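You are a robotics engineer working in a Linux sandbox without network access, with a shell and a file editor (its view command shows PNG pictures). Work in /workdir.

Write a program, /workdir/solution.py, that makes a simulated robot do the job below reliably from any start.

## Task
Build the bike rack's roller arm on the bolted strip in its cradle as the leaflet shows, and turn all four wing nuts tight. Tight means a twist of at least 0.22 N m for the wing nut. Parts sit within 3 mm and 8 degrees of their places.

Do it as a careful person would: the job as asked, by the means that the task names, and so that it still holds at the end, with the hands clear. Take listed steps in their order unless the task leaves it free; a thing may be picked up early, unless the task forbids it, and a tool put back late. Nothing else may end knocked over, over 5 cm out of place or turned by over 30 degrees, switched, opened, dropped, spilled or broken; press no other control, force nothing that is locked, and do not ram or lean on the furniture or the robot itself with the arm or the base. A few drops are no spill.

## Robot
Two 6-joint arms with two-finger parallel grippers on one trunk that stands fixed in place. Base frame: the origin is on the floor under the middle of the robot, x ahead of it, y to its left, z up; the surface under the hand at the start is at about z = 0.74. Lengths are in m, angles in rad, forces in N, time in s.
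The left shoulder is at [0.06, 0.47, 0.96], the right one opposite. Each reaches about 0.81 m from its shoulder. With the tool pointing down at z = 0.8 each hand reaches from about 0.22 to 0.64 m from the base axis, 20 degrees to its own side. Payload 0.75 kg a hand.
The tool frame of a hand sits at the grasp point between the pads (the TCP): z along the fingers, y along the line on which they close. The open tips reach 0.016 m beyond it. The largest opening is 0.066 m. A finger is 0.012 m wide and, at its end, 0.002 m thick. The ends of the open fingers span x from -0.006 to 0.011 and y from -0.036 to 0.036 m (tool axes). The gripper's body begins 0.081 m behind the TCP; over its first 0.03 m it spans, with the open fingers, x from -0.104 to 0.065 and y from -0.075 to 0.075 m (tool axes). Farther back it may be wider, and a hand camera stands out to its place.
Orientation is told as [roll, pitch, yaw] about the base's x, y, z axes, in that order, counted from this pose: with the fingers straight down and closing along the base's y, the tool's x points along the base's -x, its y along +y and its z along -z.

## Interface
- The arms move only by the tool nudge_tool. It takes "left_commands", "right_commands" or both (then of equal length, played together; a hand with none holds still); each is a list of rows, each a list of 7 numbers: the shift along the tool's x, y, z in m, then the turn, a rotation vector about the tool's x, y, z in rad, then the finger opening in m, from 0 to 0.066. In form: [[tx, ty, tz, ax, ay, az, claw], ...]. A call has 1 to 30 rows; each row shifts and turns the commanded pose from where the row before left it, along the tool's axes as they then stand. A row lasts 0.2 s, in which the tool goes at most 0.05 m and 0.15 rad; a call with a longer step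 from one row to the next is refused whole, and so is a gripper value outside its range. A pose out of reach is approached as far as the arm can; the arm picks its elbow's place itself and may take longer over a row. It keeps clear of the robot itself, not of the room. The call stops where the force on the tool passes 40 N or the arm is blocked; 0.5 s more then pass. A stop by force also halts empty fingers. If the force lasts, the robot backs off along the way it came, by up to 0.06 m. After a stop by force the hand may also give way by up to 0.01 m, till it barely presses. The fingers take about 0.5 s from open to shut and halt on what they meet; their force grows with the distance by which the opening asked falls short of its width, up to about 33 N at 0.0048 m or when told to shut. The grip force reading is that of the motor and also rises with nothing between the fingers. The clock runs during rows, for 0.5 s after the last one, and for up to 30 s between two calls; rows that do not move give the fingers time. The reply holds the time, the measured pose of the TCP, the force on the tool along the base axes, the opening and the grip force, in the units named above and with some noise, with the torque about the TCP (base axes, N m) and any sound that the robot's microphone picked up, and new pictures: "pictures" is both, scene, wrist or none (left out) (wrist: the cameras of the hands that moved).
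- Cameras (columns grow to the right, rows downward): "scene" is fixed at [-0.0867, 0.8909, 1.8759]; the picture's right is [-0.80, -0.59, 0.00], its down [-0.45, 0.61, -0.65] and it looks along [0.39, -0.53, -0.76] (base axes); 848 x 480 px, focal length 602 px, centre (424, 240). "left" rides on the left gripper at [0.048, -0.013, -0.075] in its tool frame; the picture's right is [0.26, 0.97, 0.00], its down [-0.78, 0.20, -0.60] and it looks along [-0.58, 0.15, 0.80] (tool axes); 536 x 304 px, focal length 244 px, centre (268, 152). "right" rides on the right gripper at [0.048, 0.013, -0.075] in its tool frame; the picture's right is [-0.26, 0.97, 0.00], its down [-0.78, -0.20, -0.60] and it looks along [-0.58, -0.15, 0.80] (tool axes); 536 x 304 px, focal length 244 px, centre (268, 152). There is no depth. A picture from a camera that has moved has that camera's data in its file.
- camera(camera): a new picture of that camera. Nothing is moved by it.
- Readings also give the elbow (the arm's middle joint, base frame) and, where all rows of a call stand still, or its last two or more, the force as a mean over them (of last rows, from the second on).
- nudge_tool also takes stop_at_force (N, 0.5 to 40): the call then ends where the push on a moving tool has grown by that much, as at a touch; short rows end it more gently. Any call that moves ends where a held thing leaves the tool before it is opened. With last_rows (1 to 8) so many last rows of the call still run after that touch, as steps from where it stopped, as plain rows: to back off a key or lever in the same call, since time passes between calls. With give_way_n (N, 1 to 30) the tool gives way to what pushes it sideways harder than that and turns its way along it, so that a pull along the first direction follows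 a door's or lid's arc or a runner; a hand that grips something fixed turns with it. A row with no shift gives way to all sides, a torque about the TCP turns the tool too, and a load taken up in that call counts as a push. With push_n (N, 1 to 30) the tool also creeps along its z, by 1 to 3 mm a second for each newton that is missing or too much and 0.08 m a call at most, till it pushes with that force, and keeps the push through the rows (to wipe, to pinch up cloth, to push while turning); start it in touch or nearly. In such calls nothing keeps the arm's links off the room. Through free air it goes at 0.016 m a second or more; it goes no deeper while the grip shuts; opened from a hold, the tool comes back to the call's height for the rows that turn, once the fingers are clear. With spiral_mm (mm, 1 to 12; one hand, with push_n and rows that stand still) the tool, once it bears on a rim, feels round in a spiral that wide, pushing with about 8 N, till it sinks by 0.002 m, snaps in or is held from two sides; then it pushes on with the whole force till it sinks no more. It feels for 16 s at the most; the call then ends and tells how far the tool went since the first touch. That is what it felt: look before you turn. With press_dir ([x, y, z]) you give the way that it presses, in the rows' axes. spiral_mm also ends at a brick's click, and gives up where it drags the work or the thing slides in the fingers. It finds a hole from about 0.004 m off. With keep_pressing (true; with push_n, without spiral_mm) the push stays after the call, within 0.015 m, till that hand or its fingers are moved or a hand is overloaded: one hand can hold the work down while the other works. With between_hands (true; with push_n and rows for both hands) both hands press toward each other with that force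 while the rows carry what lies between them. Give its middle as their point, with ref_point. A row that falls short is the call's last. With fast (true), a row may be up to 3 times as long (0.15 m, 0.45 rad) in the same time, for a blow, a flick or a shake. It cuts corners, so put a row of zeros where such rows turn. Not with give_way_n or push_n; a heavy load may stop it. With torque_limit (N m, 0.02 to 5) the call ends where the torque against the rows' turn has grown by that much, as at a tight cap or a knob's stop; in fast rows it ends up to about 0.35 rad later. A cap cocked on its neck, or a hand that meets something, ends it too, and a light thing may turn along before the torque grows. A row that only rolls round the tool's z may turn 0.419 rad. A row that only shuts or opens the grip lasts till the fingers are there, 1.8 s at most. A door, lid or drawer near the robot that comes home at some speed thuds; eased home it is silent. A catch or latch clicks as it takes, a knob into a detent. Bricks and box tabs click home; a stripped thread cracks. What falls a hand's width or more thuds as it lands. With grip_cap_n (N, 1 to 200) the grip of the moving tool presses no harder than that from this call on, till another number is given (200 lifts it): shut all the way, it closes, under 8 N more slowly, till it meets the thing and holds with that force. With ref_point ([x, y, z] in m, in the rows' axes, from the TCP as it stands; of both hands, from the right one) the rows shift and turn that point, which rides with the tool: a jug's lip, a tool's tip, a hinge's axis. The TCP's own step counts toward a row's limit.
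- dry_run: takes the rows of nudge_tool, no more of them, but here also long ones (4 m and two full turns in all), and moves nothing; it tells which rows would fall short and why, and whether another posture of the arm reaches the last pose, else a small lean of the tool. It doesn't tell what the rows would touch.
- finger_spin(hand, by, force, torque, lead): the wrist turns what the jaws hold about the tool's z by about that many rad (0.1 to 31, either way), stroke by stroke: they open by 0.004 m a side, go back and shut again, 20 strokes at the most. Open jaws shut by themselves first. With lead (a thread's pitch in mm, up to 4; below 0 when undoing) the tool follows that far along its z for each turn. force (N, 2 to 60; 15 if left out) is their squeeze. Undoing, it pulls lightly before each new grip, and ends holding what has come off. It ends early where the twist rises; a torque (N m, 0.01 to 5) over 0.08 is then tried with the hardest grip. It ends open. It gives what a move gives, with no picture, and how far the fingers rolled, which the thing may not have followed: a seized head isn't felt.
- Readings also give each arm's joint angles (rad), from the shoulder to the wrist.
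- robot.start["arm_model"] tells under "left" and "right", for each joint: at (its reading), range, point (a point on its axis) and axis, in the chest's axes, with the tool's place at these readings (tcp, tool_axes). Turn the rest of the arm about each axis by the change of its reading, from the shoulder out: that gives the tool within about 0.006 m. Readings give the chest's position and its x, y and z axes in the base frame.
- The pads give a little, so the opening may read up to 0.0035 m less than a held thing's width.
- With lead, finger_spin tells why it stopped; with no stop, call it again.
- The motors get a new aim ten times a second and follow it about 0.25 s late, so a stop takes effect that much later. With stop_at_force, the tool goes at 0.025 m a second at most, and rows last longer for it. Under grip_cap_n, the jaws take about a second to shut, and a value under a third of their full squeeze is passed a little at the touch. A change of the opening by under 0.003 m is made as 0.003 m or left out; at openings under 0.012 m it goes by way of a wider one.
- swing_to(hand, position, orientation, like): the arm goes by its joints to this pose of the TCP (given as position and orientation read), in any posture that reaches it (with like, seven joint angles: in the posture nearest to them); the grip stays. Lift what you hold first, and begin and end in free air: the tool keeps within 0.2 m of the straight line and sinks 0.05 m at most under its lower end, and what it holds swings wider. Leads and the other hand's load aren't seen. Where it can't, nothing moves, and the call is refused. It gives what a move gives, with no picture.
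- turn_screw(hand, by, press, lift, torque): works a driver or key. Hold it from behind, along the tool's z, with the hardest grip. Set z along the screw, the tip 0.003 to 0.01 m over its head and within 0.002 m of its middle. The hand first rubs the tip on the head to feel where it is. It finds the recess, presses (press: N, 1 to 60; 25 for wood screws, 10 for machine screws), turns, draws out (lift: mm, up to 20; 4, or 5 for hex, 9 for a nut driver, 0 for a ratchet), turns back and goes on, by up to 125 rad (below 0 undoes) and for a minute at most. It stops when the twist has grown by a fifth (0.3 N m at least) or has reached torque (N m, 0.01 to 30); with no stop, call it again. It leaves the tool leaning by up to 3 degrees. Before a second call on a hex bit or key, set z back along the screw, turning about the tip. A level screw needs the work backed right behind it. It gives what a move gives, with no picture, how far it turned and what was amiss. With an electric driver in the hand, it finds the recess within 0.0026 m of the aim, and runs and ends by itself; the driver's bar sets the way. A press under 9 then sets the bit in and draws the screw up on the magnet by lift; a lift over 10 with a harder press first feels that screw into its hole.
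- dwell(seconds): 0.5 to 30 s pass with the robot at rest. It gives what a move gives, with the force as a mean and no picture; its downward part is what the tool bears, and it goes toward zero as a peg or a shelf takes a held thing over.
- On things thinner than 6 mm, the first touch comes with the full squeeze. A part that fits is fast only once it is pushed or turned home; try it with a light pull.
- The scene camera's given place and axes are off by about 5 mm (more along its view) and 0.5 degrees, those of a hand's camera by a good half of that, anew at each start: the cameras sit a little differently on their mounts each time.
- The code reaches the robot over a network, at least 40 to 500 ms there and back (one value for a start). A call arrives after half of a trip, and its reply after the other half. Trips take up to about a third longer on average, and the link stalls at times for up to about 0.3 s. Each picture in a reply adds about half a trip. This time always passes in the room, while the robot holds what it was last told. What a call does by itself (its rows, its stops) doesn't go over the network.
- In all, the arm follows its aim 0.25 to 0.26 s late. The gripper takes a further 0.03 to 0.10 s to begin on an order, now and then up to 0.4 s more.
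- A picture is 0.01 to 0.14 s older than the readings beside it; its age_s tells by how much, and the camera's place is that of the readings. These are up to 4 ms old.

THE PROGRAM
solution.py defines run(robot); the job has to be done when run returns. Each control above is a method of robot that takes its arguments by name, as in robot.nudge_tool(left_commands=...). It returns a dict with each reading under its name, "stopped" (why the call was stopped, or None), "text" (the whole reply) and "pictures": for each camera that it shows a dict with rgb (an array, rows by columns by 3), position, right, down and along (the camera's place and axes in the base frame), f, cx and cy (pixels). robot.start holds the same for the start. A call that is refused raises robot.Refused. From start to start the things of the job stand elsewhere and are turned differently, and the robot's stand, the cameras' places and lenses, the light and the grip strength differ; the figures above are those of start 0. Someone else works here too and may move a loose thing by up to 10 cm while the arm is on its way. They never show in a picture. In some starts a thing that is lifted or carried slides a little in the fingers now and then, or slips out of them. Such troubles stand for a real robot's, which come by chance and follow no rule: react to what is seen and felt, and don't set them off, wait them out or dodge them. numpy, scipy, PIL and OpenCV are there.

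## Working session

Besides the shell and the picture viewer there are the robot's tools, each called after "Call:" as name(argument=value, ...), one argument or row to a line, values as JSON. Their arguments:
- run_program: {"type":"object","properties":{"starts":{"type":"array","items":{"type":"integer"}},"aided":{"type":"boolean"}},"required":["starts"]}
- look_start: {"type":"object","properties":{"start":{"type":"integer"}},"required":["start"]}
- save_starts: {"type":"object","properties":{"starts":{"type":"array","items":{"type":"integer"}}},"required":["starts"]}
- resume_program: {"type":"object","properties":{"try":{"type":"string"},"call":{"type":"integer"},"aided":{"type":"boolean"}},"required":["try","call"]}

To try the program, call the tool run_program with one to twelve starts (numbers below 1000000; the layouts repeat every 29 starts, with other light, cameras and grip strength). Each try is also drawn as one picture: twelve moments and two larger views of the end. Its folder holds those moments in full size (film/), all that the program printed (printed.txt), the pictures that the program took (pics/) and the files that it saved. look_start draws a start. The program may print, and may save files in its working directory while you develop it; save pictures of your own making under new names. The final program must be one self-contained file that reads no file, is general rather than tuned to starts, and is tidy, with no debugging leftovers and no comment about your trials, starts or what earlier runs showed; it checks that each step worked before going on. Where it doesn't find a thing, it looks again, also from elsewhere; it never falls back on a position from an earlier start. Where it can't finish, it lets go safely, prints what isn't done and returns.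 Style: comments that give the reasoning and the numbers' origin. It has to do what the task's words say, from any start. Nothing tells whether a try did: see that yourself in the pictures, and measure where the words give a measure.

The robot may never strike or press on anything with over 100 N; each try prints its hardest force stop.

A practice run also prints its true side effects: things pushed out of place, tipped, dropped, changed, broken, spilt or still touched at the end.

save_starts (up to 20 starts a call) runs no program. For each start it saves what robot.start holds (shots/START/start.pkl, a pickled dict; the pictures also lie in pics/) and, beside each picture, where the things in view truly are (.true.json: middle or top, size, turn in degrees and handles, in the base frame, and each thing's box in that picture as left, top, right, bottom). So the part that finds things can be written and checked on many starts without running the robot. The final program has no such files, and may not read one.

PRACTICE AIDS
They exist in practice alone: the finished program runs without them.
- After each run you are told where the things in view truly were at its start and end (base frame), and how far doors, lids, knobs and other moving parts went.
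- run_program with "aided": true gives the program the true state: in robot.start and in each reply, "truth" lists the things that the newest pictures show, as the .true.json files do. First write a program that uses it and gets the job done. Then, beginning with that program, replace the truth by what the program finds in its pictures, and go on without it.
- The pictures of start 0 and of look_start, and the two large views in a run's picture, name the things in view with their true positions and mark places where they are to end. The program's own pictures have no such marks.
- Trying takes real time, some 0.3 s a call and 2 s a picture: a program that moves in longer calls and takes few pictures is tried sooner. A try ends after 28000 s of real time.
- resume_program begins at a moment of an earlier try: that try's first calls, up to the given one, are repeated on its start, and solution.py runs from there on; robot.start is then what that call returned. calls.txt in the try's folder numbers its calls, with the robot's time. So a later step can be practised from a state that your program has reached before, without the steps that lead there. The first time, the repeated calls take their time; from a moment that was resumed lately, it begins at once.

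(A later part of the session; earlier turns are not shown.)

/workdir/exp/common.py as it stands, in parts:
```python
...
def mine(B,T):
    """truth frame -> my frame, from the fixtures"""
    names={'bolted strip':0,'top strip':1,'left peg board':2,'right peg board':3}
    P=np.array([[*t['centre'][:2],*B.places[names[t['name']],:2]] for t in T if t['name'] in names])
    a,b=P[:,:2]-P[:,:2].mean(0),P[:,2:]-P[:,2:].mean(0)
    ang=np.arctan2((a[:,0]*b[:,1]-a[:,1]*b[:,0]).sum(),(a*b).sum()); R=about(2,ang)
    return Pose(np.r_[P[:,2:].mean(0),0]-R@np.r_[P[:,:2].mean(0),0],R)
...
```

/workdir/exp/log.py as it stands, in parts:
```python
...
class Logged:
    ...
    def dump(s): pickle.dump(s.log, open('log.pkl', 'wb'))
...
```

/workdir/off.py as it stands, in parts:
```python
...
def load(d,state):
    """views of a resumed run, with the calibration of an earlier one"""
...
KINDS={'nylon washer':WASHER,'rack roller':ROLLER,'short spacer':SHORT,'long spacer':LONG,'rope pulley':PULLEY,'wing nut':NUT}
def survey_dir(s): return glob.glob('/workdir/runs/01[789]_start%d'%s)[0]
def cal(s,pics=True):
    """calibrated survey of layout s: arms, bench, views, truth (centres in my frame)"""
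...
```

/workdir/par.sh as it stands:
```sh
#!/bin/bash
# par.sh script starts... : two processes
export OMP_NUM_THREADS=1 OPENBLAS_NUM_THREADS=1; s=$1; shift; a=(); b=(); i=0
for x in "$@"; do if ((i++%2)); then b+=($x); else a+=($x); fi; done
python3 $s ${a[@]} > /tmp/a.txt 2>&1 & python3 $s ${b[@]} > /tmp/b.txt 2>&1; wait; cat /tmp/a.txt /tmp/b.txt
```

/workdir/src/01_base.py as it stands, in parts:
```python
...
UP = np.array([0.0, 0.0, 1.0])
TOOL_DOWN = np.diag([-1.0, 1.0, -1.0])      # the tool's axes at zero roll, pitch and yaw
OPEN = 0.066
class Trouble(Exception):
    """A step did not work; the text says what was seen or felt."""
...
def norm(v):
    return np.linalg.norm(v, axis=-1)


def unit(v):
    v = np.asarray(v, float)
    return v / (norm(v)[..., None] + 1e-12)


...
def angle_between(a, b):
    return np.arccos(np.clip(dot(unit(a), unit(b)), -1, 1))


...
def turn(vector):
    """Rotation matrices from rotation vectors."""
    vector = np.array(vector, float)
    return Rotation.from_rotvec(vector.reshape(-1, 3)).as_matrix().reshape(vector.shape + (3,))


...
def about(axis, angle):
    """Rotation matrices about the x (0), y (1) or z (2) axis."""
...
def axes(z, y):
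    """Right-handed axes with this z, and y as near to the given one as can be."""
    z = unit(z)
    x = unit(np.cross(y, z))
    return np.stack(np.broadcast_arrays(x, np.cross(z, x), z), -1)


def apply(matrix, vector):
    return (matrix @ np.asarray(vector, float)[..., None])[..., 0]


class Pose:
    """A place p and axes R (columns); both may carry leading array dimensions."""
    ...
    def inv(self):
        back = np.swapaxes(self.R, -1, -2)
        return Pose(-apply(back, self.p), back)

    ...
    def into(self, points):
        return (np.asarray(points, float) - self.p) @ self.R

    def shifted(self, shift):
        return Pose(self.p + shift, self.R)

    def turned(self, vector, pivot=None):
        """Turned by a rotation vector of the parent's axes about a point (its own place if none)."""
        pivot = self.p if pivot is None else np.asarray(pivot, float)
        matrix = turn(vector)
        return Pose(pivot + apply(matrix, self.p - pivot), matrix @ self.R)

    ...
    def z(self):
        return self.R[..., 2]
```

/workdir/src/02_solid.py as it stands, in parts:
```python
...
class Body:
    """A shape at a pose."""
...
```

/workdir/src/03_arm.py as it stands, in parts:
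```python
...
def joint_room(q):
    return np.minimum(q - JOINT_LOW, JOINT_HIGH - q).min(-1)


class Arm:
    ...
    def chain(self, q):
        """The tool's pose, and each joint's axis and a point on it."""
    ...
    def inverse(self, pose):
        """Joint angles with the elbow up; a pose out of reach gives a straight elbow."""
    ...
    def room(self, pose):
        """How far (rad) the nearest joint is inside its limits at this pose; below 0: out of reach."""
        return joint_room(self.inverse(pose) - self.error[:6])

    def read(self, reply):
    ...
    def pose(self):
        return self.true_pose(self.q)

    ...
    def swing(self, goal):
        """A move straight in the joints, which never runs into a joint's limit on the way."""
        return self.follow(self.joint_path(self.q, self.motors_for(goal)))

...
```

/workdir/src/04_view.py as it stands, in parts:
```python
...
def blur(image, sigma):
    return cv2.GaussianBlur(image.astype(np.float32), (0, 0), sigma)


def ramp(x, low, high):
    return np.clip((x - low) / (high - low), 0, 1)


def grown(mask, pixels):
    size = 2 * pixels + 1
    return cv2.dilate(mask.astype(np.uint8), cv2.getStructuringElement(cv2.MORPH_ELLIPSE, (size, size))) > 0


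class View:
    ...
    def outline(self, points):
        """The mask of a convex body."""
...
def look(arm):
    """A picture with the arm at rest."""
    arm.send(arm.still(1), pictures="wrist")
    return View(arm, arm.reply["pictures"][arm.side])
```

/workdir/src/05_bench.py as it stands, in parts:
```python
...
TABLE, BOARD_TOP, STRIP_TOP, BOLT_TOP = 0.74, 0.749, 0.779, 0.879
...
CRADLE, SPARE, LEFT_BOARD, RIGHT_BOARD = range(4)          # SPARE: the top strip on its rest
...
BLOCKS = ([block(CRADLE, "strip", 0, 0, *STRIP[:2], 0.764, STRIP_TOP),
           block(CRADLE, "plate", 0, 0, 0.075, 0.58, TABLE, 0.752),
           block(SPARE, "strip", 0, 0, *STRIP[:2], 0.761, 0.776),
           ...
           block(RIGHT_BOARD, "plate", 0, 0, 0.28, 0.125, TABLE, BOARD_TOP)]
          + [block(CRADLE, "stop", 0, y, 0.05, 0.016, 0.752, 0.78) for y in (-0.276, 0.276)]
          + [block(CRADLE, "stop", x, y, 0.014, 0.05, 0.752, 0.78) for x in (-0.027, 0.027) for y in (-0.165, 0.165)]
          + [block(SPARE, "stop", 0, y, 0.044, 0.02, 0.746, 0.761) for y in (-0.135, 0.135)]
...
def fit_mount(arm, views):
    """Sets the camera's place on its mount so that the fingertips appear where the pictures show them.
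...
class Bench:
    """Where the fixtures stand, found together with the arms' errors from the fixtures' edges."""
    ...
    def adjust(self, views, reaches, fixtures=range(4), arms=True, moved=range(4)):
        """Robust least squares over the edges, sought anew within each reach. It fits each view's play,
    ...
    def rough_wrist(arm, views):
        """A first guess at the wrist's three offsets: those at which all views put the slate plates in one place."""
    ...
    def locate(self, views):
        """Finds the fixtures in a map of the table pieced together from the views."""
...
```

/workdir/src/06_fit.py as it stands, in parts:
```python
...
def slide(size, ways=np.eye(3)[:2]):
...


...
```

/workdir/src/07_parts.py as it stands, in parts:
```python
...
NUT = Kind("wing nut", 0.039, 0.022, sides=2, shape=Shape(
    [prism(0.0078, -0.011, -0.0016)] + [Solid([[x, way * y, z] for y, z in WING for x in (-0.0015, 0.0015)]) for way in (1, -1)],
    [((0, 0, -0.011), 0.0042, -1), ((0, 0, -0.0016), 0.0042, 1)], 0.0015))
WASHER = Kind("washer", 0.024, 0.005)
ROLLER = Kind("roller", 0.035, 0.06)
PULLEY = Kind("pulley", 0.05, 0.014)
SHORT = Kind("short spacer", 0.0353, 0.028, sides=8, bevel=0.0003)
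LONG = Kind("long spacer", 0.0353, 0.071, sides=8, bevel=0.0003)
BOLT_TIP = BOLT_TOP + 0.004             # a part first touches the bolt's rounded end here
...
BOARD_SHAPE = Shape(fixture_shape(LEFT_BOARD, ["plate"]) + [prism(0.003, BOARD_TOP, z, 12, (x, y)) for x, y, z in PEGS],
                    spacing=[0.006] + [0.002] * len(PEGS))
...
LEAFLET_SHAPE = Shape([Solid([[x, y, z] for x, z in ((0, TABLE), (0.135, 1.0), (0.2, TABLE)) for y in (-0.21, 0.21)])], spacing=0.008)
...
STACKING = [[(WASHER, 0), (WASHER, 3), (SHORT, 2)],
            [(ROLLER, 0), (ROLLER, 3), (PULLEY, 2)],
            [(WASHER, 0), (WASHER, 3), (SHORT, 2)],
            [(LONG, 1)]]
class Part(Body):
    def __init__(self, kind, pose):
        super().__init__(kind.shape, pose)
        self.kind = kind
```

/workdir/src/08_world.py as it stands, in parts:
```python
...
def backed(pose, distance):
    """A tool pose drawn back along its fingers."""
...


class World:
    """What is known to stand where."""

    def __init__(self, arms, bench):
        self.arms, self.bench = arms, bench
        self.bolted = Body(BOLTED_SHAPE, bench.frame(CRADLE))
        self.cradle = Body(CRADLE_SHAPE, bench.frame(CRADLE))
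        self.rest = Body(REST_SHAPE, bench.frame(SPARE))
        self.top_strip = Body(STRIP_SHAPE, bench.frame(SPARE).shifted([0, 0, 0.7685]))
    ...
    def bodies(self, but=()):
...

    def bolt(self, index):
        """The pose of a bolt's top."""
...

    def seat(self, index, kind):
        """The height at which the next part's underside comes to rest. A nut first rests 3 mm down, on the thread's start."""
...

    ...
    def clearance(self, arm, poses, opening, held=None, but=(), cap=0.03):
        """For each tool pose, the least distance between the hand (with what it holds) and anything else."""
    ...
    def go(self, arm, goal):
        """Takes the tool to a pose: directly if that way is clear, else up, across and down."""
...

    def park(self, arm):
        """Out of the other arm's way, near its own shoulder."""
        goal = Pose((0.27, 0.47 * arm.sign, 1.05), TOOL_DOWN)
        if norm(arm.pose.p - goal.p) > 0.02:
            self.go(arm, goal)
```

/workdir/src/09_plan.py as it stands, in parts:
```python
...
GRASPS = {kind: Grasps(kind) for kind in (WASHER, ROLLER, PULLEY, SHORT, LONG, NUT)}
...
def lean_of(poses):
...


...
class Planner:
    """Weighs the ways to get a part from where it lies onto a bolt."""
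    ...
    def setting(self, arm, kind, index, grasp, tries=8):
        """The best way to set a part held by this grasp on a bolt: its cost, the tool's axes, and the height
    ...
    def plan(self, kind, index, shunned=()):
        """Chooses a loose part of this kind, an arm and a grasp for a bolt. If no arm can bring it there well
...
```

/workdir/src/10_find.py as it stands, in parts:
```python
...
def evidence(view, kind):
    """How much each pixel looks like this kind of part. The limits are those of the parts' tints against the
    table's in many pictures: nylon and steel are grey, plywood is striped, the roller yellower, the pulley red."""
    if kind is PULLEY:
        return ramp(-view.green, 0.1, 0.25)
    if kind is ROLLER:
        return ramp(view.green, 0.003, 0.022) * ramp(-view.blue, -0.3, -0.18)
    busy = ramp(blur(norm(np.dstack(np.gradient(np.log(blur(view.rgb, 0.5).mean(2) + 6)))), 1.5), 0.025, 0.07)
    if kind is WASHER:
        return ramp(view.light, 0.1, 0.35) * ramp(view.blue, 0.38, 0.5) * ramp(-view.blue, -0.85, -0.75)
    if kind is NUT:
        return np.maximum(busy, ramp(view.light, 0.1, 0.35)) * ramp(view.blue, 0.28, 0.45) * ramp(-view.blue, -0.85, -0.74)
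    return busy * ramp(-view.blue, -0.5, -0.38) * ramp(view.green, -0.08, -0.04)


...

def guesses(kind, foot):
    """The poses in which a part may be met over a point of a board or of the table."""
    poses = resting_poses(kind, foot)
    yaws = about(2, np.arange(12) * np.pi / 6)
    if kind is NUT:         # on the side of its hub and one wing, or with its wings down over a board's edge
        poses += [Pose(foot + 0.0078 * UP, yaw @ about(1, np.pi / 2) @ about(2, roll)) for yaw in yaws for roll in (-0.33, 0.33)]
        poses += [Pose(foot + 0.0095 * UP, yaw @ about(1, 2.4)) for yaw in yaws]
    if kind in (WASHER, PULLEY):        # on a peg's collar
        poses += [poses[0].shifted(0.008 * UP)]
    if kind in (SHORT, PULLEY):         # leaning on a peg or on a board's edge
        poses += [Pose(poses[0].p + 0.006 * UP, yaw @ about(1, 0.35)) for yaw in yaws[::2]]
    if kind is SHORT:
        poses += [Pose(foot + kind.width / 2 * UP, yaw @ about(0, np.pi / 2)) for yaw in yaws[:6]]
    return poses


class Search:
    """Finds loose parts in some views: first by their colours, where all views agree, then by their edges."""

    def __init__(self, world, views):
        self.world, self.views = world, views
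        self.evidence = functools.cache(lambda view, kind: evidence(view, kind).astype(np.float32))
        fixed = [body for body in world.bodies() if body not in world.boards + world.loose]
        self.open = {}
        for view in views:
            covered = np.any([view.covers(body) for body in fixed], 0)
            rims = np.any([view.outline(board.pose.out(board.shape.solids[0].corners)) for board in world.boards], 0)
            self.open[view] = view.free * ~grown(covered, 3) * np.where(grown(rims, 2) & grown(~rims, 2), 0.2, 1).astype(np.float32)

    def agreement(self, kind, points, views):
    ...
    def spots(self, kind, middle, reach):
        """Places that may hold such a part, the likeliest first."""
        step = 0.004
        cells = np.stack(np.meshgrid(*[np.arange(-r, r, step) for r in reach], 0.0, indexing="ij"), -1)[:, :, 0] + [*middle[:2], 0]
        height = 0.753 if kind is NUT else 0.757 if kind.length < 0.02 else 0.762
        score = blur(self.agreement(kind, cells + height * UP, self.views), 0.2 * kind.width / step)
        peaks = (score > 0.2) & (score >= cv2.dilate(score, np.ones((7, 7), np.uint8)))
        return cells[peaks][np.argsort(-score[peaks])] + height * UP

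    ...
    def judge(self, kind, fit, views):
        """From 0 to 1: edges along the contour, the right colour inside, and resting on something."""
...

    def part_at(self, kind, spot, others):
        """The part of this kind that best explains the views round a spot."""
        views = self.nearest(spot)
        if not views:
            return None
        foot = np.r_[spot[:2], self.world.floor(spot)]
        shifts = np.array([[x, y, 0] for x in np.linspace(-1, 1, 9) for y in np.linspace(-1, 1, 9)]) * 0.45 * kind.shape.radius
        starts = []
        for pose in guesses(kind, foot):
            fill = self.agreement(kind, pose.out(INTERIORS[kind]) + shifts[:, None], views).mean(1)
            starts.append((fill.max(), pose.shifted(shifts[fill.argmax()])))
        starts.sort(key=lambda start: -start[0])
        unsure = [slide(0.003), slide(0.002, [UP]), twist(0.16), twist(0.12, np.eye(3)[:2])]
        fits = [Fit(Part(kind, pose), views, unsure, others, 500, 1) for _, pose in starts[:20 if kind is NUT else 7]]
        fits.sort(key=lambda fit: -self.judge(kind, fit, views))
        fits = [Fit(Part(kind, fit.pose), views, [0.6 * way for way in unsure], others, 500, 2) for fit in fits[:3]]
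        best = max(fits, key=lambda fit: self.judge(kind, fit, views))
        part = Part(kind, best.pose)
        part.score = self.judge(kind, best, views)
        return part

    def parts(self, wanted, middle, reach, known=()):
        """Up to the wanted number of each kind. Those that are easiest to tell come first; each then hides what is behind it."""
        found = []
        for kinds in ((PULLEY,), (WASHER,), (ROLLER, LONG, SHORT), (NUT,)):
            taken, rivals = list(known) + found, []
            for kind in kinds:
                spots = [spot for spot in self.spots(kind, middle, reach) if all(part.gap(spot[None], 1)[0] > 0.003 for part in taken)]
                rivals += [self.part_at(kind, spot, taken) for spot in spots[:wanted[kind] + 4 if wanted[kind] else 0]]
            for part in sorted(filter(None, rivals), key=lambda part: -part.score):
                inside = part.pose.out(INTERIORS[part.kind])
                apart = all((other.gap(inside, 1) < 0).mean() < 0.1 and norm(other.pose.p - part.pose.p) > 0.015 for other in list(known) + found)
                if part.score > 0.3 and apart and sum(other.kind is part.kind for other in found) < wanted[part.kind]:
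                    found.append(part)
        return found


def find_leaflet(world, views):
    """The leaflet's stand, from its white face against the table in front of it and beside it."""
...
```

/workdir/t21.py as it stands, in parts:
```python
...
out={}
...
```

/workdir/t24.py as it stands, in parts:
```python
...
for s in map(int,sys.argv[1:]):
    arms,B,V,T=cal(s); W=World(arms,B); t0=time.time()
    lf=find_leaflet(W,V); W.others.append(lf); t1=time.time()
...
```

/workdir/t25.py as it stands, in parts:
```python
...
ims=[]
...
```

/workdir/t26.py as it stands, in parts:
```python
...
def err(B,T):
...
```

```bash
cd /workdir && python3 - <<'E'
s=open('/workdir/src/05_bench.py').read()
s=s.replace('0.075, 0.58, TABLE, 0.752)','0.075, 0.58, TABLE, 0.758)').replace('0.05, 0.016, 0.752, 0.78)','0.05, 0.016, 0.758, 0.78)').replace('0.014, 0.05, 0.752, 0.78)','0.014, 0.05, 0.758, 0.78)')
open('/workdir/src/05_bench.py','w').write(s)
s=open('/workdir/src/10_find.py').read()
s=s.replace('''            rims = np.any([view.outline(board.pose.out(board.shape.solids[0].corners)) for board in world.boards], 0)
            self.open[view] = view.free * ~grown(covered, 3) * np.where(grown(rims, 2) & grown(~rims, 2), 0.2, 1).astype(np.float32)
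''','''            # The boards' own edges and pegs would pass for parts.
            plates, pegs = (np.any([view.outline(board.pose.out(solid.corners)) for board in world.boards
                                    for solid in BOARD_SHAPE.solids[which]], 0) for which in (slice(1), slice(1, None)))
            doubtful = (grown(plates, 3) & grown(~plates, 3)) | grown(pegs, 2)
            self.open[view] = view.free * ~grown(covered, 3) * np.where(doubtful, 0.1, 1).astype(np.float32)
''')
s=s.replace('''        peaks = (score > 0.2) &''','''        # The table begins 0.25 m in front of the cradle; what lies on the floor beyond it is of no account.
        score[self.world.cradle.pose.into(cells)[..., 0] < -0.235] = 0
        peaks = (score > 0.2) &''')
s=s.replace("spots[:wanted[kind] + 4 if wanted[kind] else 0]","spots[:2 * wanted[kind] + 4 if wanted[kind] else 0]")
open('/workdir/src/10_find.py','w').write(s)
s=open('/workdir/t24.py').read()
s=s.replace("arms,B,V,T=cal(s); W","arms,B,V,T=cal(s); B.locate(V); B.adjust(V,(5,3,2),arms=False); W").replace("(.3,.7)","(.3,.63)")
open('/workdir/t24.py','w').write(s)
E
python3 - <<'E'
# repair G of layouts 4 and 27 in the caches
import os; os.chdir('/workdir')
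from off import *
exec(open('exp/common.py').read())
for s in (4,27):
    arms,B,V,T=cal(s); B.locate(V); B.adjust(V,(5,3,2),arms=False)
    for t in T: t['centre']=t['true']
    G=mine(B,T); d=survey_dir(s); S=pickle.load(open(d+'/state.pkl','rb')); S['G']=(G.p,G.R); S['places']=B.places; pickle.dump(S,open(d+'/state.pkl','wb')); os.remove('cache/%d.pkl'%s)
E
./par.sh t21.py 4 27; time ./par.sh t24.py $(seq 0 28) | cut -d' ' -f1,3,4,8-
```

```text
4 ra0.76 ny0.89 ny0.86 sh0.74 ra0.68 ny0.31 ny0.33 sh0.27 ro0.84 lo0.76 wi0.72 wi0.68 wi0.39 wi0.36
27 ra0.73 ny0.86 ny0.86 sh0.80 ra0.78 ny0.89 ny0.88 sh0.83 lo0.69 wi0.70 wi0.54 wi0.76 wi0.74 ro0.91
0 lo 0.50 -0.096] 3 
2 lo 0.63 6 
4 lo 0.57 -11 washer@[ 0.47 -0.21] t0 d8.5 a5 s0.91/0.31; washer@[ 0.47 -0.28] t0 d8.5 a4 s0.87/0.33; short spacer@[ 0.52 -0.19] t0 d8.1 a1 s0.82/0.27; MISS wing nut@[0.38 0.56] t0; wing nut@[ 0.66 -0.29] t90 d12.8 a143 s0.57/0.39; wing nut@[ 0.4  -0.32] t81 d5.9 a7 s0.60/0.36; FALSE wing nut@[ 0.66 -0.14] 0.49
6 lo 0.52 -5 
8 lo 0.66 -1 
10 lo 0.47 -0.071] -5 wing nut@[ 0.4  -0.29] t135 d7.3 a141 s0.47/0.59
12 lo 0.56 -0.027] 17 
14 lo 0.54 -0.03 ] -3 
16 lo 0.52 -0.012] 4 
18 lo 0.58 -0.077] 2 
20 lo 0.66 -4 
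22 lo 0.56 -0.015] -5 MISS wing nut@[0.33 0.55] t93; MISS wing nut@[ 0.59 -0.27] t129; FALSE wing nut@[0.6  0.35] 0.38; FALSE wing nut@[0.6  0.31] 0.37
24 lo 0.57 2 
26 lo 0.52 3 
28 lo 0.62 5 
1 lo 0.49 -0.009] -13 
3 lo 0.38 -0.028] 2 long spacer@[0.67 0.54] t90 d4.2 a3 s0.38/0.50; wing nut@[ 0.66 -0.37] t90 d2.1 a19 s0.55/0.50
5 lo 0.65 -0.02 ] -1 
7 lo 0.54 -0.027] 10 
9 lo 0.47 -2 wing nut@[0.36 0.45] t90 d8.7 a47 s0.47/0.76; wing nut@[ 0.4  -0.39] t90 d1.8 a17 s0.51/0.63
11 lo 0.62 -5 
13 lo 0.41 7 wing nut@[ 0.25 -0.61] t85 d10.9 a51 s0.41/0.55
15 lo 0.68 -0.04 ] 6 
17 lo 0.53 0.031] -4 
19 lo 0.62 -4 
21 lo 0.65 -10 
23 lo 0.54 -3 
25 lo 0.56 12 
27 lo 0.57 -0.022] -13 
real	6m57.608s
user	13m12.141s
sys	0m10.273s
```

```bash
cd /workdir && cat > t29.py <<'E'
from off import *
import sys
exec(open('t26.py').read().split('for s in')[0].split('import sys')[1]); exec(open('exp/common.py').read())
import os
for s in map(int,sys.argv[1:]):
    arms,B,V,T=cal(s)
    for a in arms: B.mounts[a]=fit_mount(a,[v for v in V if v.arm is a][:6])
    B.locate(V); sh=B.adjust(V,(10,6,3,2)); print(s,round(sh,3),err(B,T),flush=True)
    for t in T: t['centre']=t['true']
    G=mine(B,T); pickle.dump(dict(places=B.places,bleed=B.bleed,errors=[a.error for a in arms],G=(G.p,G.R)),open(survey_dir(s)+'/state.pkl','wb')); os.remove('cache/%d.pkl'%s); cal(s,False)
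E
./par.sh t29.py $(seq 0 28) | awk '{printf "%s | ",$0} END {print ""}'; ./par.sh t21.py $(seq 0 28) > /dev/null; python3 t25.py 22,NUT,.33,.55 22,NUT,.59,-.27 4,NUT,.38,.56 9,NUT,.36,.45 3,LONG,.67,.54
```

```text
0 0.98 [-1.7  0.  -1.  -0.5 -1.3  0.1] | 2 0.971 [-2.  -0.2 -0.7 -0.1 -1.1  0.4] | 4 0.981 [-1.2 -0.3 -1.  -0.3 -1.2 -0.6] | 6 0.978 [-0.9 -0.6 -1.1 -0.3 -1.2 -0.1] | 8 0.979 [-1.1  0.2 -0.8 -0.2 -1.  -0.2] | 10 0.976 [-1.  -0.4 -1.1 -0.1 -1.2  0.2] | 12 0.976 [-1.5  0.1 -1.3 -0.1 -1.1  0.3] | 14 0.982 [-1.5 -0.1 -0.6 -0.  -1.4  0.1] | 16 0.98 [-1.1 -0.1 -1.  -0.1 -0.9  0.3] | 18 0.978 [-1.1 -0.6 -0.9 -0.2 -1.2  0.3] | 20 0.98 [-0.8 -0.5 -0.9 -0.3 -1.   0.1] | 22 0.975 [-1.3  0.1 -0.8 -0.3 -0.7  0.2] | 24 0.987 [-1.5  0.1 -0.5 -0.  -0.7 -0.2] | 26 0.975 [-1.8 -0.1 -1.1  0.2 -1.6  0. ] | 28 0.982 [-1.6 -0.3 -1.1 -0.6 -1.1 -0.1] | 1 0.983 [-1.4 -0.5 -0.7 -0.1 -0.9 -0.2] | 3 0.974 [-1.   0.2 -1.1 -0.1 -1.1  0.2] | 5 0.977 [-1.9 -0.3 -0.8 -0.1 -1.3  0.4] | 7 0.978 [-1.5 -0.2 -1.1 -0.  -1.  -0.2] | 9 0.97 [-0.9  0.7 -0.4  0.5 -0.4 -0.5] | 11 0.974 [-1.6 -0.5 -0.6 -0.8 -1.6 -0.5] | 13 0.987 [-1.7  0.5 -0.7  0.1 -0.9  0.5] | 15 0.98 [-1.  -0.1 -1.1 -0.6 -1.4  0.2] | 17 0.979 [-0.8 -0.  -1.2 -0.3 -1.   0.1] | 19 0.975 [-1.4 -0.5 -1.1 -0.3 -0.9  0.1] | 21 0.98 [-1.6 -0.6 -1.1 -0.3 -1.3 -0.6] | 23 0.977 [-1.7  0.3 -0.9  0.2 -1.5  0.1] | 25 0.979 [-1.2 -0.6 -1.  -0.4 -1.1  0.3] | 27 0.979 [-1.6  0.1 -1.1 -0.4 -0.6  0.1] | 
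22,NUT,.33,.55 0.67 [np.float64(0.32), np.float64(0.34), np.float64(0.35), np.float64(0.51)]
22,NUT,.59,-.27 0.25 [np.float64(0.3), np.float64(0.35), np.float64(0.35), np.float64(0.36)]
4,NUT,.38,.56 0.65 [np.float64(0.29), np.float64(0.31), np.float64(0.34), np.float64(0.38)]
9,NUT,.36,.45 0.8 [np.float64(0.29), np.float64(0.29), np.float64(0.38), np.float64(0.45)]
3,LONG,.67,.54 0.82 [np.float64(0.3), np.float64(0.33), np.float64(0.4), np.float64(0.46)]
```

View /workdir/pics/v.png

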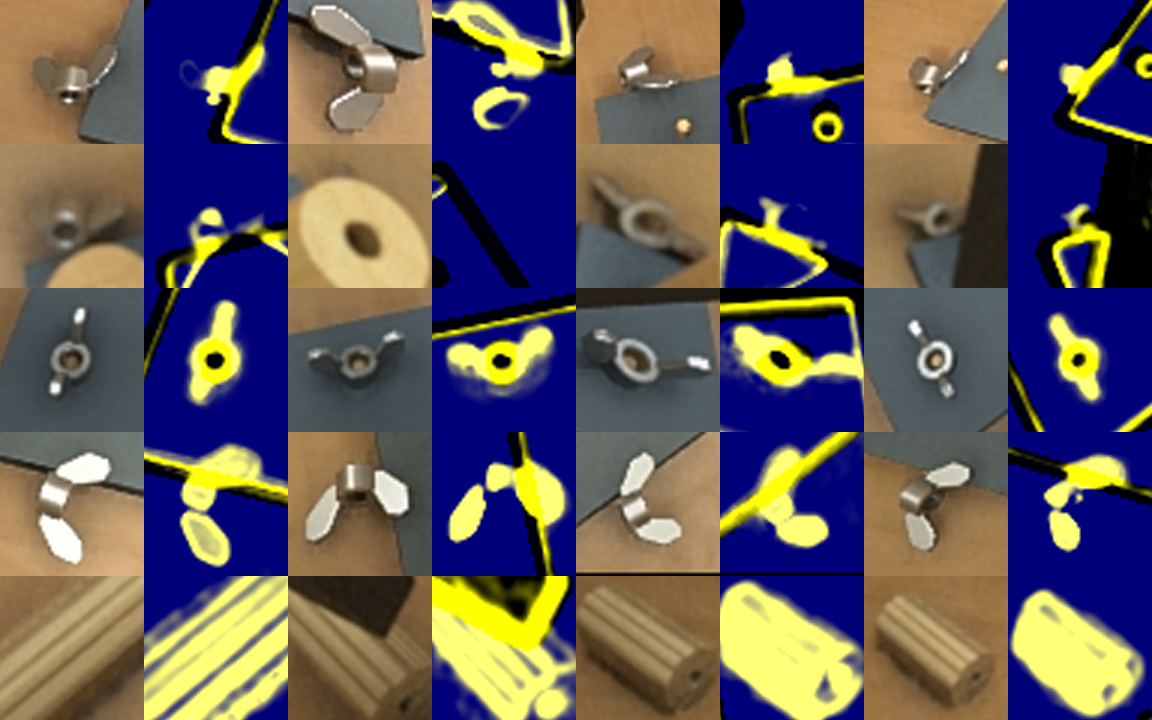

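```bash
cd /workdir
python3 - <<'E'
s=open('/workdir/src/10_find.py').read()
s=s.replace('''    busy = ramp(blur(norm(np.dstack(np.gradient(np.log(blur(view.rgb, 0.5).mean(2) + 6)))), 1.5), 0.025, 0.07)
''','''    texture = blur(norm(np.dstack(np.gradient(np.log(blur(view.rgb, 0.5).mean(2) + 6)))), 1.5)
    busy = ramp(texture / np.percentile(texture[view.free > 0], 30), 1.9, 4.8)
''')
s=s.replace("ramp(view.blue, 0.28, 0.45) * ramp(-view.blue, -0.85, -0.74)","ramp(view.blue, 0.2, 0.4) * ramp(-view.blue, -0.85, -0.74)")
s=s.replace("unsure = [slide(0.003), slide(0.002, [UP])","unsure = [slide(0.004), slide(0.002, [UP])")
s=s.replace("others, 500, 1) for _, pose in starts[:20 if kind is NUT else 7]]","others, 1000, 1) for _, pose in starts[:30 if kind is NUT else 7]]")
s=s.replace("for fit in fits[:3]]","for fit in fits[:4]]")
s=s.replace("        part.score = self.judge(kind, best, views)\n","        part.score, part.views = self.judge(kind, best, views), views\n")
s=s.replace("grown(pegs, 2)","grown(pegs, 1)")
s+='''

def look_pose(arm, target, facing, distance, tilt=0.0):
    """A tool pose that shows a point clear of the fingers, which is 19 degrees from the middle of the picture.
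    The tool leans outward as far as its reach needs, and stays above the bolts."""
    ray = arm.mount.R @ unit([0, -0.336, 1])
    outward = np.cross(unit((target - arm.shoulder) * [1, 1, 0]), UP)
    for lean in np.arange(0, 0.7, 0.05):
        tool = turn(lean * outward) @ about(2, facing) @ about(1, -tilt) @ TOOL_DOWN
        pose = Pose(target - tool @ (distance * ray + arm.mount.p), tool)
        if arm.room(pose) > 0.02 and pose.p[2] > 0.925:
            return pose
    return None


def survey(arms):
    """Calibrates both arms on the fixtures, and gives the world with the views that were taken of it."""
    bench, views = Bench(arms), []

    def visit(arm, poses):
        taken = []
        for pose in filter(None, poses):
            if arm.swing(pose):
                raise Trouble(f"the {arm.side} arm was stopped while looking round")
            taken.append(look(arm))
        arm.swing(parking(arm))
        return taken

    for arm in arms:
        arm.swing(parking(arm))
    # Nothing is known yet, so the first looks are from over the leaflet's height. Their many wrist poses tell its offsets apart.
    for arm in arms:
        own = visit(arm, [Pose((x, arm.sign * y, 1.05), about(2, arm.sign * facing) @ about(1, -tilt) @ TOOL_DOWN)
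                          for x, y, facing, tilt in ((0.3, 0.22, 0, 0), (0.42, 0.22, 0, 0), (0.46, 0.42, 0, 0.2),
                                                     (0.33, 0.48, -0.9, 0), (0.45, 0.45, -1.57, 0), (0.4, 0.2, 1.2, 0))])
        bench.mounts[arm] = fit_mount(arm, own)
        bench.rough_wrist(arm, own)
        views += own
    bench.locate(views)
    bench.adjust(views, (10, 6, 3, 2))
    # Closer looks at each peg board and at each half of the cradle, placed from the cradle's middle.
    for arm in arms:
        views += visit(arm, [look_pose(arm, np.r_[bench.places[CRADLE, :2] + (x, arm.sign * y), 0.755], arm.sign * facing, 0.29, tilt)
                             for x, y, facing, tilt in ((-0.165, 0.39, 0, 0), (-0.025, 0.39, 0, 0), (0.115, 0.39, 0, 0),
                                                        (0.05, 0.48, -1.5, 0), (-0.05, 0.27, -1.5, 0), (-0.1, 0.36, 1.0, 0.2),
                                                        (0.02, 0.22, 0, -0.15), (0.03, 0.16, -0.8, 0.1), (0.02, 0.03, -0.4, 0.2))])
    bench.adjust(views, (5, 3, 2))
    # Only these views show the strips' ends well, so the fixtures are sought once more.
    bench.locate(views)
    if bench.adjust(views, (10, 6, 3, 2)) < 0.8:
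        raise Trouble("the pictures do not agree on where the fixtures are")
    world = World(arms, bench)
    world.others.append(find_leaflet(world, views))
    return world, views
'''
open('/workdir/src/10_find.py','w').write(s)
s=open('/workdir/src/08_world.py').read()
a=s.index("    def park(self")
s=s[:a]+'''    def park(self, arm):
        if norm(arm.pose.p - parking(arm).p) > 0.04:
            self.go(arm, parking(arm))
'''
s=s.replace('''class World:''','''def parking(arm):
    """Out of the other arm's way, near its own shoulder."""
    return Pose((0.25, 0.45 * arm.sign, 1.05), TOOL_DOWN)


class World:''')
open('/workdir/src/08_world.py','w').write(s)
s=open('/workdir/src/07_parts.py').read()
s=s.replace("        self.kind = kind\n","        self.kind = kind\n        self.score, self.views = 1.0, []        # how well it was recognised, and in which views\n")
open('/workdir/src/07_parts.py','w').write(s)
E
cat > t17.py <<'E'
from off import *
import sys
for s in map(int,sys.argv[1:]):
    arms,B,V,T=cal(s,False); W=World(arms,B); W.loose=[Part(KINDS[r[0]],Pose(r[1],r[2])) for r in pickle.load(open('cache/ref%d.pkl'%s,'rb'))]
    W.others.append(Body(LEAFLET_SHAPE,Pose(*pickle.load(open('cache/found%d.pkl'%s,'rb'))[1]))); P=Planner(W); out=[]; t0=time.time()
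    for kind,i in sum(STACKING,[])+[(NUT,i) for i in(0,3,1,2)]:
        if kind is NUT: W.top_strip.pose=W.bolted.pose.shifted([0,0,.8575])
        for k in range(3):
            m=P.plan(kind,i)
            if m.part is None: out.append(f'{kind.name} {i} NO PLAN'); break
            g=GRASPS[kind]; tool=m.part.pose@g.poses[m.grasp]; msg=f'{kind.name[:5]}{i} {m.arm.side[0]} c{m.cost:.1f} @{m.part.pose.p[:2].round(2)} t{np.degrees(np.arccos(m.part.pose.z[2])):.0f} pl{np.degrees(lean_of(tool)):.0f}'
            if m.stop: m.part.pose=m.stop; out.append(msg+f' ->{m.stop.p[:2].round(2)}'); continue
            W.loose.remove(m.part); c,R,low=P.setting(m.arm,kind,i,g.styles[g.style[m.grasp]])
            if m.cost>2.2: out.append(msg+f' set{c:.1f} l{np.degrees(np.arccos(-R[2,2])):.0f}')
            m.part.pose=Pose((*W.bolt(i).p[:2],W.seat(i,kind)+kind.length/2)); W.stacks[i].append(m.part); break
    print(s,f'{time.time()-t0:.0f}s','; '.join(out),flush=True)
E
time ./par.sh t17.py 0 1 3 5 9 13 14 17
```

```text
0 38s rolle3 r c51.6 @[ 0.69 -0.19] t92 pl47 ->[ 0.42 -0.07]; wing 1 r c51.3 @[ 0.4  -0.19] t89 pl46 ->[0.38 0.01]; wing 2 l c51.5 @[0.37 0.6 ] t89 pl46 ->[0.42 0.01]
3 29s wing 3 l c51.2 @[0.41 0.44] t90 pl45 ->[ 0.38 -0.05]; wing 1 r c51.5 @[ 0.35 -0.44] t92 pl56 ->[ 0.38 -0.01]; wing nut 2 NO PLAN
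9 34s wing 3 r c51.3 @[ 0.36 -0.25] t88 pl47 ->[ 0.41 -0.17]; wing 1 l c51.5 @[0.36 0.45] t92 pl50 ->[0.41 0.03]; wing 2 r c51.9 @[ 0.4  -0.39] t88 pl21 ->[ 0.41 -0.21]
14 30s wing 1 r c51.5 @[ 0.41 -0.47] t90 pl48 ->[ 0.38 -0.3 ]; wing 2 l c51.3 @[0.3  0.34] t89 pl47 ->[ 0.38 -0.06]
1 29s wing 1 l c2.5 @[0.31 0.35] t142 pl45 set1.1 l98; wing 2 r c51.9 @[ 0.36 -0.29] t115 pl10 ->[ 0.38 -0.21]
5 27s short2 l c1.5 @[0.54 0.25] t26 pl11 ->[ 0.38 -0.03]
13 44s wing 3 r c51.3 @[ 0.45 -0.5 ] t88 pl51 ->[ 0.32 -0.29]; wing 1 r c51.4 @[ 0.25 -0.61] t87 pl53 ->[ 0.32 -0.29]; wing 2 l c51.4 @[0.24 0.25] t91 pl49 ->[0.28 0.07]; wing 2 l c1.2 @[0.28 0.07] t0 pl8 ->[ 0.28 -0.05]
17 36s wing 0 r c1.8 @[ 0.34 -0.19] t91 pl46 ->[0.38 0.05]; wing 3 l c51.3 @[0.36 0.57] t95 pl50 ->[ 0.38 -0.07]; wing 1 r c51.3 @[ 0.35 -0.31] t90 pl48 ->[0.38 0.01]; wing 2 l c51.6 @[0.35 0.53] t93 pl52 ->[0.42 0.05]
real	2m18.710s
user	4m27.404s
sys	0m2.270s
```

```bash
cd /workdir && python3 - <<'E'
import pickle,numpy as np
from off import *
st=pickle.load(open('shots/0/start.pkl','rb')); print(np.round(st['arm_model']['left']['range'],2).tolist())
arms,B,V,T=cal(0,False); a=arms[0]
for e in(.3,.4,.45,.52,.6,.74): print(e,round(norm(a.chain(np.array([0,0,e,0,1,0.]))[2][3]-a.shoulder),4),end='; ')
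print(a.bend,a.hand)
E
cat > src/09_plan.py <<'E'


# ---------------------------------------------------------------- choosing grasps

PAD_X = 0.003           # the middle of the fingertips, along the tool's x
NO_WAY = np.inf         # the cost of what can't be done


def pad_margin(points):
    """How far inside a fingertip's outline points of the tool's axes lie."""
    x, back = points[..., 0], 0.0157 - points[..., 2]
    return np.min([back, 0.008 + 0.2 * back - x, x + 0.0016 + 0.36 * back], 0)


class Grasps:
    """All ways to hold a kind of part, as tool poses in the part's axes. The fingers always close across the
    hole's axis, so that the hole stays free; a nut is held by its wing tips. A `style` is a lean of the fingers
    against that axis with a place of the pads on the part. Turns of the part multiply each style."""

    def __init__(self, kind):
        end = kind.length / 2
        if kind is NUT:
            holds = [(0.0045, depth, 0.0) for depth in (0.0145, 0.013, 0.0115, 0.01, 0.0085, 0.007)]
        elif end < 0.01:
            holds = [(0.0, 0.0135, 0.3), (0.0, 0.0105, 0.0)]
        else:
            upper = max(end - 0.014, 0.0)
            holds = [(upper, 0.002, 0.0), (upper, 0.008, 0.15), (upper, 0.0115, 0.6), (end - 0.008, 0.008, 0.35)]
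        leans = np.radians(np.arange(-105, 106, 7.5))
        lean, height, depth, cost = np.array([(a, *hold) for a in leans for hold in holds]).T
        tool = about(1, -lean) @ TOOL_DOWN
        self.styles = Pose(height[:, None] * UP - apply(tool, np.c_[0 * depth + PAD_X, 0 * depth, depth]), tool)
        if kind is NUT:     # a nut on its side has one wing raised by 19 degrees, and the fingers may close level
            turns = about(2, np.add.outer([0, np.pi], [-0.33, -0.17, 0, 0.17, 0.33]).ravel())
        else:
            turns = about(2, np.arange(kind.sides) * 2 * np.pi / kind.sides)
            turns = np.vstack([turns, about(0, np.pi) @ turns])
        self.style, which = (index.ravel() for index in np.indices((len(lean), len(turns))))
        self.turn = turns[which]
        self.poses = Pose(np.zeros(3), self.turn) @ self.styles[self.style]
        self.cost = cost[self.style]
        if kind is NUT:
            tips = [[0, way * 0.0193, z] for way in (1, -1) for z in (0.003, 0.005, 0.007)]
            margin = pad_margin(self.poses.inv().out(tips)).reshape(-1, 2, 3).max(2).min(1)
            self.cost = np.where(margin > 0.0008, 300 * np.maximum(0.0035 - margin, 0) + 0.5 * np.abs(self.turn[:, 0, 1]), NO_WAY)


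GRASPS = {kind: Grasps(kind) for kind in (WASHER, ROLLER, PULLEY, SHORT, LONG, NUT)}


def opening_for(kind):
    return min(kind.width + 0.012, OPEN)


def lean_of(poses):
    return angle_between(poses.z, -UP)


def reach_cost(arm, poses, rise):
    """What it costs an arm to work at these poses and to rise from them: nothing while its joints are well inside their limits."""
    low, high = (arm.inverse(poses.shifted(height * UP)) - arm.error[:6] for height in (0, rise))
    room = np.minimum(joint_room(low), joint_room(high) + 0.08)
    smooth = np.abs(high - low)[..., 3] < 0.9
    return np.where((room > 0.02) & smooth, 4 * np.maximum(0.22 - room, 0), NO_WAY)


def table_options(arm, kind, pose):
    """The grasps that an arm can reach on a part lying at this pose, with a first cost for each."""
    grasps = GRASPS[kind]
    index = np.flatnonzero((grasps.poses.z @ pose.R[2] < -0.5) & (grasps.cost < NO_WAY))
    tools = pose @ grasps.poses[index]
    cost = reach_cost(arm, tools, 0.1) + 0.8 * lean_of(tools) ** 2 + 2 * tools.R[:, 2, 1] ** 2 + grasps.cost[index]
    cost[arm.room(backed(tools, 0.045)) < 0] = NO_WAY
    return index[cost < NO_WAY], cost[cost < NO_WAY]


def resting(kind, foot, turned):
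    """The pose of a part with these axes that touches a level surface, its middle over a point of it."""
    return Pose(foot - (kind.shape.corners @ turned[2]).min() * UP, turned)


class Move:
    """A part, the arm and the grasp (its number) that take it, and the pose at which it is put down (None: on the bolt)."""

    def __init__(self, cost, part=None, arm=None, grasp=None, stop=None):
        self.cost, self.part, self.arm, self.grasp, self.stop = cost, part, arm, grasp, stop


class Planner:
    """Weighs the ways to get a part of one kind from where it lies onto a bolt."""

    def __init__(self, world, kind, index):
        self.world, self.kind, self.index, self.grasps = world, kind, index, GRASPS[kind]
        self.style_cost = functools.cache(lambda arm, style: self.setting(arm, self.grasps.styles[style], 4)[0])
        self.least_cost = functools.cache(lambda arm: self.hovers(arm, self.grasps.styles[:, None])[1].min(1))

    def hovers(self, arm, grasp):
        """The tool poses that hold the part over the bolt, all round it, with a first cost for each."""
        bolt = self.world.bolt(self.index).p
        tools = Pose((*bolt[:2], BOLT_TIP + self.kind.length / 2), about(2, np.arange(48) * np.pi / 24)) @ grasp
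        # The camera has to look down at the strip to tell where the bolt is. A nut needs the best of views, as it sits on the tip only.
        sight = (tools.R @ arm.mount.z)[..., 2]
        cost = reach_cost(arm, tools.shifted(-0.008 * UP), 0.045) + 0.35 * lean_of(tools) ** 2 + 4 * np.maximum(sight + 0.35, 0)
        return tools, np.where((self.kind is NUT) & (lean_of(tools) > 0.7), NO_WAY, cost)

    def setting(self, arm, grasp, tries=8):
        """The best way to set the part, held by this grasp, on the bolt: its cost, the tool's axes, and the height
        to which the part's underside can be lowered."""
        world, kind = self.world, self.kind
        seat = world.seat(self.index, kind)
        tools, cost = self.hovers(arm, grasp)
        drops = np.linspace(0, BOLT_TIP - seat, int((BOLT_TIP - seat) / 0.007) + 2)
        best = (NO_WAY, None, None)
        for k in np.argsort(cost)[:2 * tries:2]:
            if cost[k] >= best[0]:
                break
            down = tools[k].shifted(-drops[:, None] * UP)
            gap = np.minimum(world.clearance(arm, down, opening_for(kind)), world.clearance(arm, down, kind.width))
            free = np.logical_and.accumulate((gap > 0.003) & (arm.room(down) > 0)).sum()
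            if free and drops[free - 1] >= min(0.018, drops[-1]):
                fall = drops[-1] - drops[free - 1]
                total = cost[k] + 15 * max(fall - 0.02, 0)
                if total < best[0]:
                    best = (total, tools.R[k], seat + fall)
        return best

    def crowding(self, arm, part, tools):
        """The cost of what stands near the hand at these poses on a part, and on its way to them."""
        world, count, wide = self.world, len(tools.p), opening_for(part.kind)
        cost = np.where(world.clearance(arm, tools, wide, but=[part]) > -0.0008, 0.0, NO_WAY)
        # The fingertips may touch the table. With the hand 4 mm higher, what is left near it stands beside it.
        lifted = tools.shifted(0.004 * UP)
        gap = np.full(count, 0.01)
        for poses, opening, but in ((lifted, wide, []), (lifted, part.kind.width, [part]), (backed(lifted, 0.015), wide, []),
                                    (backed(lifted, 0.04), wide, []), (lifted.shifted(0.02 * UP), wide, [part])):
            live = np.flatnonzero((cost < NO_WAY) & (gap > 0.0012))
            if len(live):
                gap[live] = np.minimum(gap[live], world.clearance(arm, poses[live], opening, but=but))
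        return np.where(gap > 0.0012, cost + 250 * np.maximum(0.004 - gap, 0), NO_WAY)

    def direct(self, arm, part, limit):
        """The cheapest grasp on a part that also sets it on the bolt. The dear checks are made in order of promise."""
        index, cost = table_options(arm, self.kind, part.pose)
        style = self.grasps.style[index]
        bound = cost + self.least_cost(arm)[style]
        order, best = np.argsort(bound), Move(limit)
        for first in range(0, min(len(order), 800), 20):
            batch = order[first:first + 20]
            batch = batch[bound[batch] < best.cost]
            if len(batch) == 0:
                break
            for k, crowded in zip(batch, self.crowding(arm, part, part.pose @ self.grasps.poses[index[batch]])):
                if bound[k] + crowded < best.cost and cost[k] + crowded + self.style_cost(arm, style[k]) < best.cost:
                    best = Move(cost[k] + crowded + self.style_cost(arm, style[k]), part, arm, index[k])
        return best

    def onward(self, pose):
        """A first cost of taking the part from this pose to the bolt."""
        options = [(arm, *table_options(arm, self.kind, pose)) for arm in self.world.arms]
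        return min((cost + self.least_cost(arm)[self.grasps.style[index]]).min(initial=NO_WAY) for arm, index, cost in options)

    @functools.cached_property
    def stops(self):
        """Poses on the free table in front of the cradle at which a part can be put down, with the cost of going on from there."""
        world, kind, stops = self.world, self.kind, []
        points = world.cradle.pose.out([[x, y, TABLE + 0.005] for x in (-0.11, -0.16) for y in np.arange(-0.3, 0.31, 0.05)])
        gaps = np.min([body.gap(points, 0.1) for body in world.bodies()], 0)
        for foot in points[gaps > kind.shape.radius * 0.6 + 0.035] - 0.005 * UP:
            yaws = about(2, np.arange(12) * np.pi / 6)
            if kind is NUT:
                # A nut's weight is so low that it falls onto its foot from a tilt of up to 45 degrees.
                onward = min(self.onward(resting(kind, foot, yaw)) for yaw in yaws[:6:2])
                stops += [(onward + extra, resting(kind, foot, yaw @ about(1, tilt)))
                          for yaw in yaws for tilt, extra in ((0, 0), (0.25, 0.05), (0.5, 0.2), (np.pi / 2, 2.0))]
            else:
                turns = [yaws[0]] + [yaw @ about(0, np.pi / 2) for yaw in yaws[:6] if kind.length > kind.width]
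                stops += [(self.onward(pose), pose) for pose in (resting(kind, foot, turned) for turned in turns)]
        return sorted(stops, key=lambda stop: stop[0])

    def detour(self, arm, part, limit):
        """The cheapest move of a part to a place on the table from which the job goes on well."""
        kind, grasps, best = self.kind, self.grasps, Move(limit)
        index, cost = table_options(arm, kind, part.pose)
        index, cost = index[np.argsort(cost)[:500]], np.sort(cost)[:500]
        if len(index) == 0:
            return best
        cost = cost + self.crowding(arm, part, part.pose @ grasps.poses[index])
        # Only the style matters for putting down, so the cheapest grasp of each will do.
        pick, pick_cost = np.zeros(len(grasps.styles.p), int), np.full(len(grasps.styles.p), NO_WAY)
        for k in np.argsort(-cost):
            pick[grasps.style[index[k]]], pick_cost[grasps.style[index[k]]] = index[k], cost[k]
        for onward, pose in self.stops:
            if onward + 1.2 + pick_cost.min() >= best.cost:
                break
            down, down_cost = table_options(arm, kind, pose)
            # Putting down needs less care than taking, so it counts half.
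            total = onward + 1.2 + pick_cost[grasps.style[down]] + 0.5 * (down_cost - grasps.cost[down])
            batch = np.argsort(total)[:12]
            batch = batch[total[batch] < best.cost]
            if len(batch):
                total = total[batch] + 0.5 * self.crowding(arm, Part(kind, pose), pose.shifted(0.002 * UP) @ grasps.poses[down[batch]])
                if total.min() < best.cost:
                    put = down[batch[total.argmin()]]
                    take = pick[grasps.style[put]]
                    best = Move(total.min(), part, arm, take, pose @ Pose(R=grasps.turn[put] @ grasps.turn[take].T))
        return best

    def plan(self, parts):
        """Chooses one of these parts, an arm and a grasp. If no arm can bring it to the bolt well in one go,
        it also chooses a pose on the table at which the part is to be put down first."""
        best = Move(NO_WAY)
        for way, good_enough in ((self.direct, 2.5), (self.detour, 0)):
            for part, arm in sorted(((part, arm) for part in parts for arm in self.world.arms),
                                    key=lambda pair: norm(pair[0].pose.p - pair[1].shoulder)):
                move = way(arm, part, best.cost - part.failures)
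                if move.part:
                    best, move.cost = move, move.cost + part.failures
            if best.cost < good_enough:
                break
        return best
E
python3 - <<'E'
s=open('/workdir/src/07_parts.py').read()
s=s.replace("        self.score, self.views = 1.0, []        # how well it was recognised, and in which views\n","        self.score, self.views = 1.0, []        # how well it was recognised, and in which views\n        self.failures = 0\n")
open('/workdir/src/07_parts.py','w').write(s)
s=open('/workdir/src/10_find.py').read()
a=s.index("def guesses"); b=s.index("class Search")
s=s[:a]+'''def guesses(kind, foot):
    """The poses in which a part may be met over a point of a board or of the table."""
    yaws = about(2, np.arange(12) * np.pi / 6)
    turns = [yaws[0]]
    if kind is NUT:     # upright; on the side of its hub and one wing; on both wing tips; with these down over a board's edge
        turns = [*yaws[:6]] + [yaw @ about(1, tilt) @ about(2, roll) for yaw in yaws
                               for tilt, roll in ((np.pi / 2, -0.33), (np.pi / 2, 0.33), (2.04, 0), (2.4, 0))]
    if kind in (SHORT, PULLEY):         # leaning on a peg or on a board's edge
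        turns += [yaw @ about(1, 0.35) for yaw in yaws[::2]]
    if kind in (SHORT, ROLLER, LONG):
        turns += [yaw @ about(0, np.pi / 2) for yaw in yaws[:6]]
    poses = [resting(kind, foot, turned) for turned in turns]
    return poses + [poses[0].shifted(0.008 * UP)] * (kind in (WASHER, PULLEY))          # on a peg's collar


'''+s[b:]
open('/workdir/src/10_find.py','w').write(s)
s=open('/workdir/t17.py').read()
s=s.replace(" P=Planner(W);","").replace("m=P.plan(kind,i)","P=Planner(W,kind,i); m=P.plan([p for p in W.loose if p.kind is kind])").replace("P.setting(m.arm,kind,i,g","P.setting(m.arm,g")
s=s.replace("if m.stop: m.part.pose=m.stop; out.append(msg+f' ->{m.stop.p[:2].round(2)}'); continue","""if m.stop:
                tl=np.degrees(np.arccos(m.stop.z[2])); m.part.pose=m.stop
                if kind is NUT and tl<45: m.part.pose=resting(NUT,m.stop.p*[1,1,0]+TABLE*UP,axes(UP,m.stop.R[:,1]))
                if kind is not NUT or m.cost>2.8: out.append(msg+f' ->t{tl:.0f} l{np.degrees(lean_of(m.stop@g.poses[m.grasp])):.0f}')
                continue""")
open('/workdir/t17.py','w').write(s)
E
time ./par.sh t17.py 0 1 3 5 9 13 14 17
```

```text
[[-3.05, 3.05], [-1.82, 1.22], [0.0, 0.0], [0.03, 3.11], [-3.05, 3.05], [-1.83, 2.2], [-3.05, 3.05]]
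0.3 0.6051; 0.4 0.6027; 0.45 0.601; 0.52 0.5979; 0.6 0.5935; 0.74 0.5836; 0.19576045544501078 0.19971932805815265
0 19s roller 3 NO PLAN; wing nut 2 NO PLAN
3 11s wing nut 3 NO PLAN; wing nut 1 NO PLAN; wing nut 2 NO PLAN
9 29s wing 3 r c4.2 @[ 0.4  -0.39] t88 pl14 ->t90 l0; wing 3 r c3.2 @[ 0.4  -0.18] t90 pl0 ->t90 l0; wing 3 r c3.2 @[ 0.4  -0.08] t90 pl0 ->t90 l0; wing 1 r c3.3 @[ 0.4  -0.18] t90 pl0 ->t90 l0; wing nut 2 NO PLAN
14 31s wing 1 r c4.4 @[ 0.41 -0.47] t90 pl6 ->t90 l0; wing nut 2 NO PLAN
1 32s wing 3 l c3.6 @[0.35 0.48] t94 pl4 ->t90 l8; wing 1 l c3.9 @[0.31 0.35] t142 pl37 ->t90 l15; wing nut 2 NO PLAN
5 26s 
13 20s wing nut 3 NO PLAN; wing nut 1 NO PLAN; wing nut 2 NO PLAN
17 16s wing nut 3 NO PLAN; wing nut 1 NO PLAN; wing nut 2 NO PLAN
real	1m35.448s
user	3m1.099s
sys	0m3.812s
```

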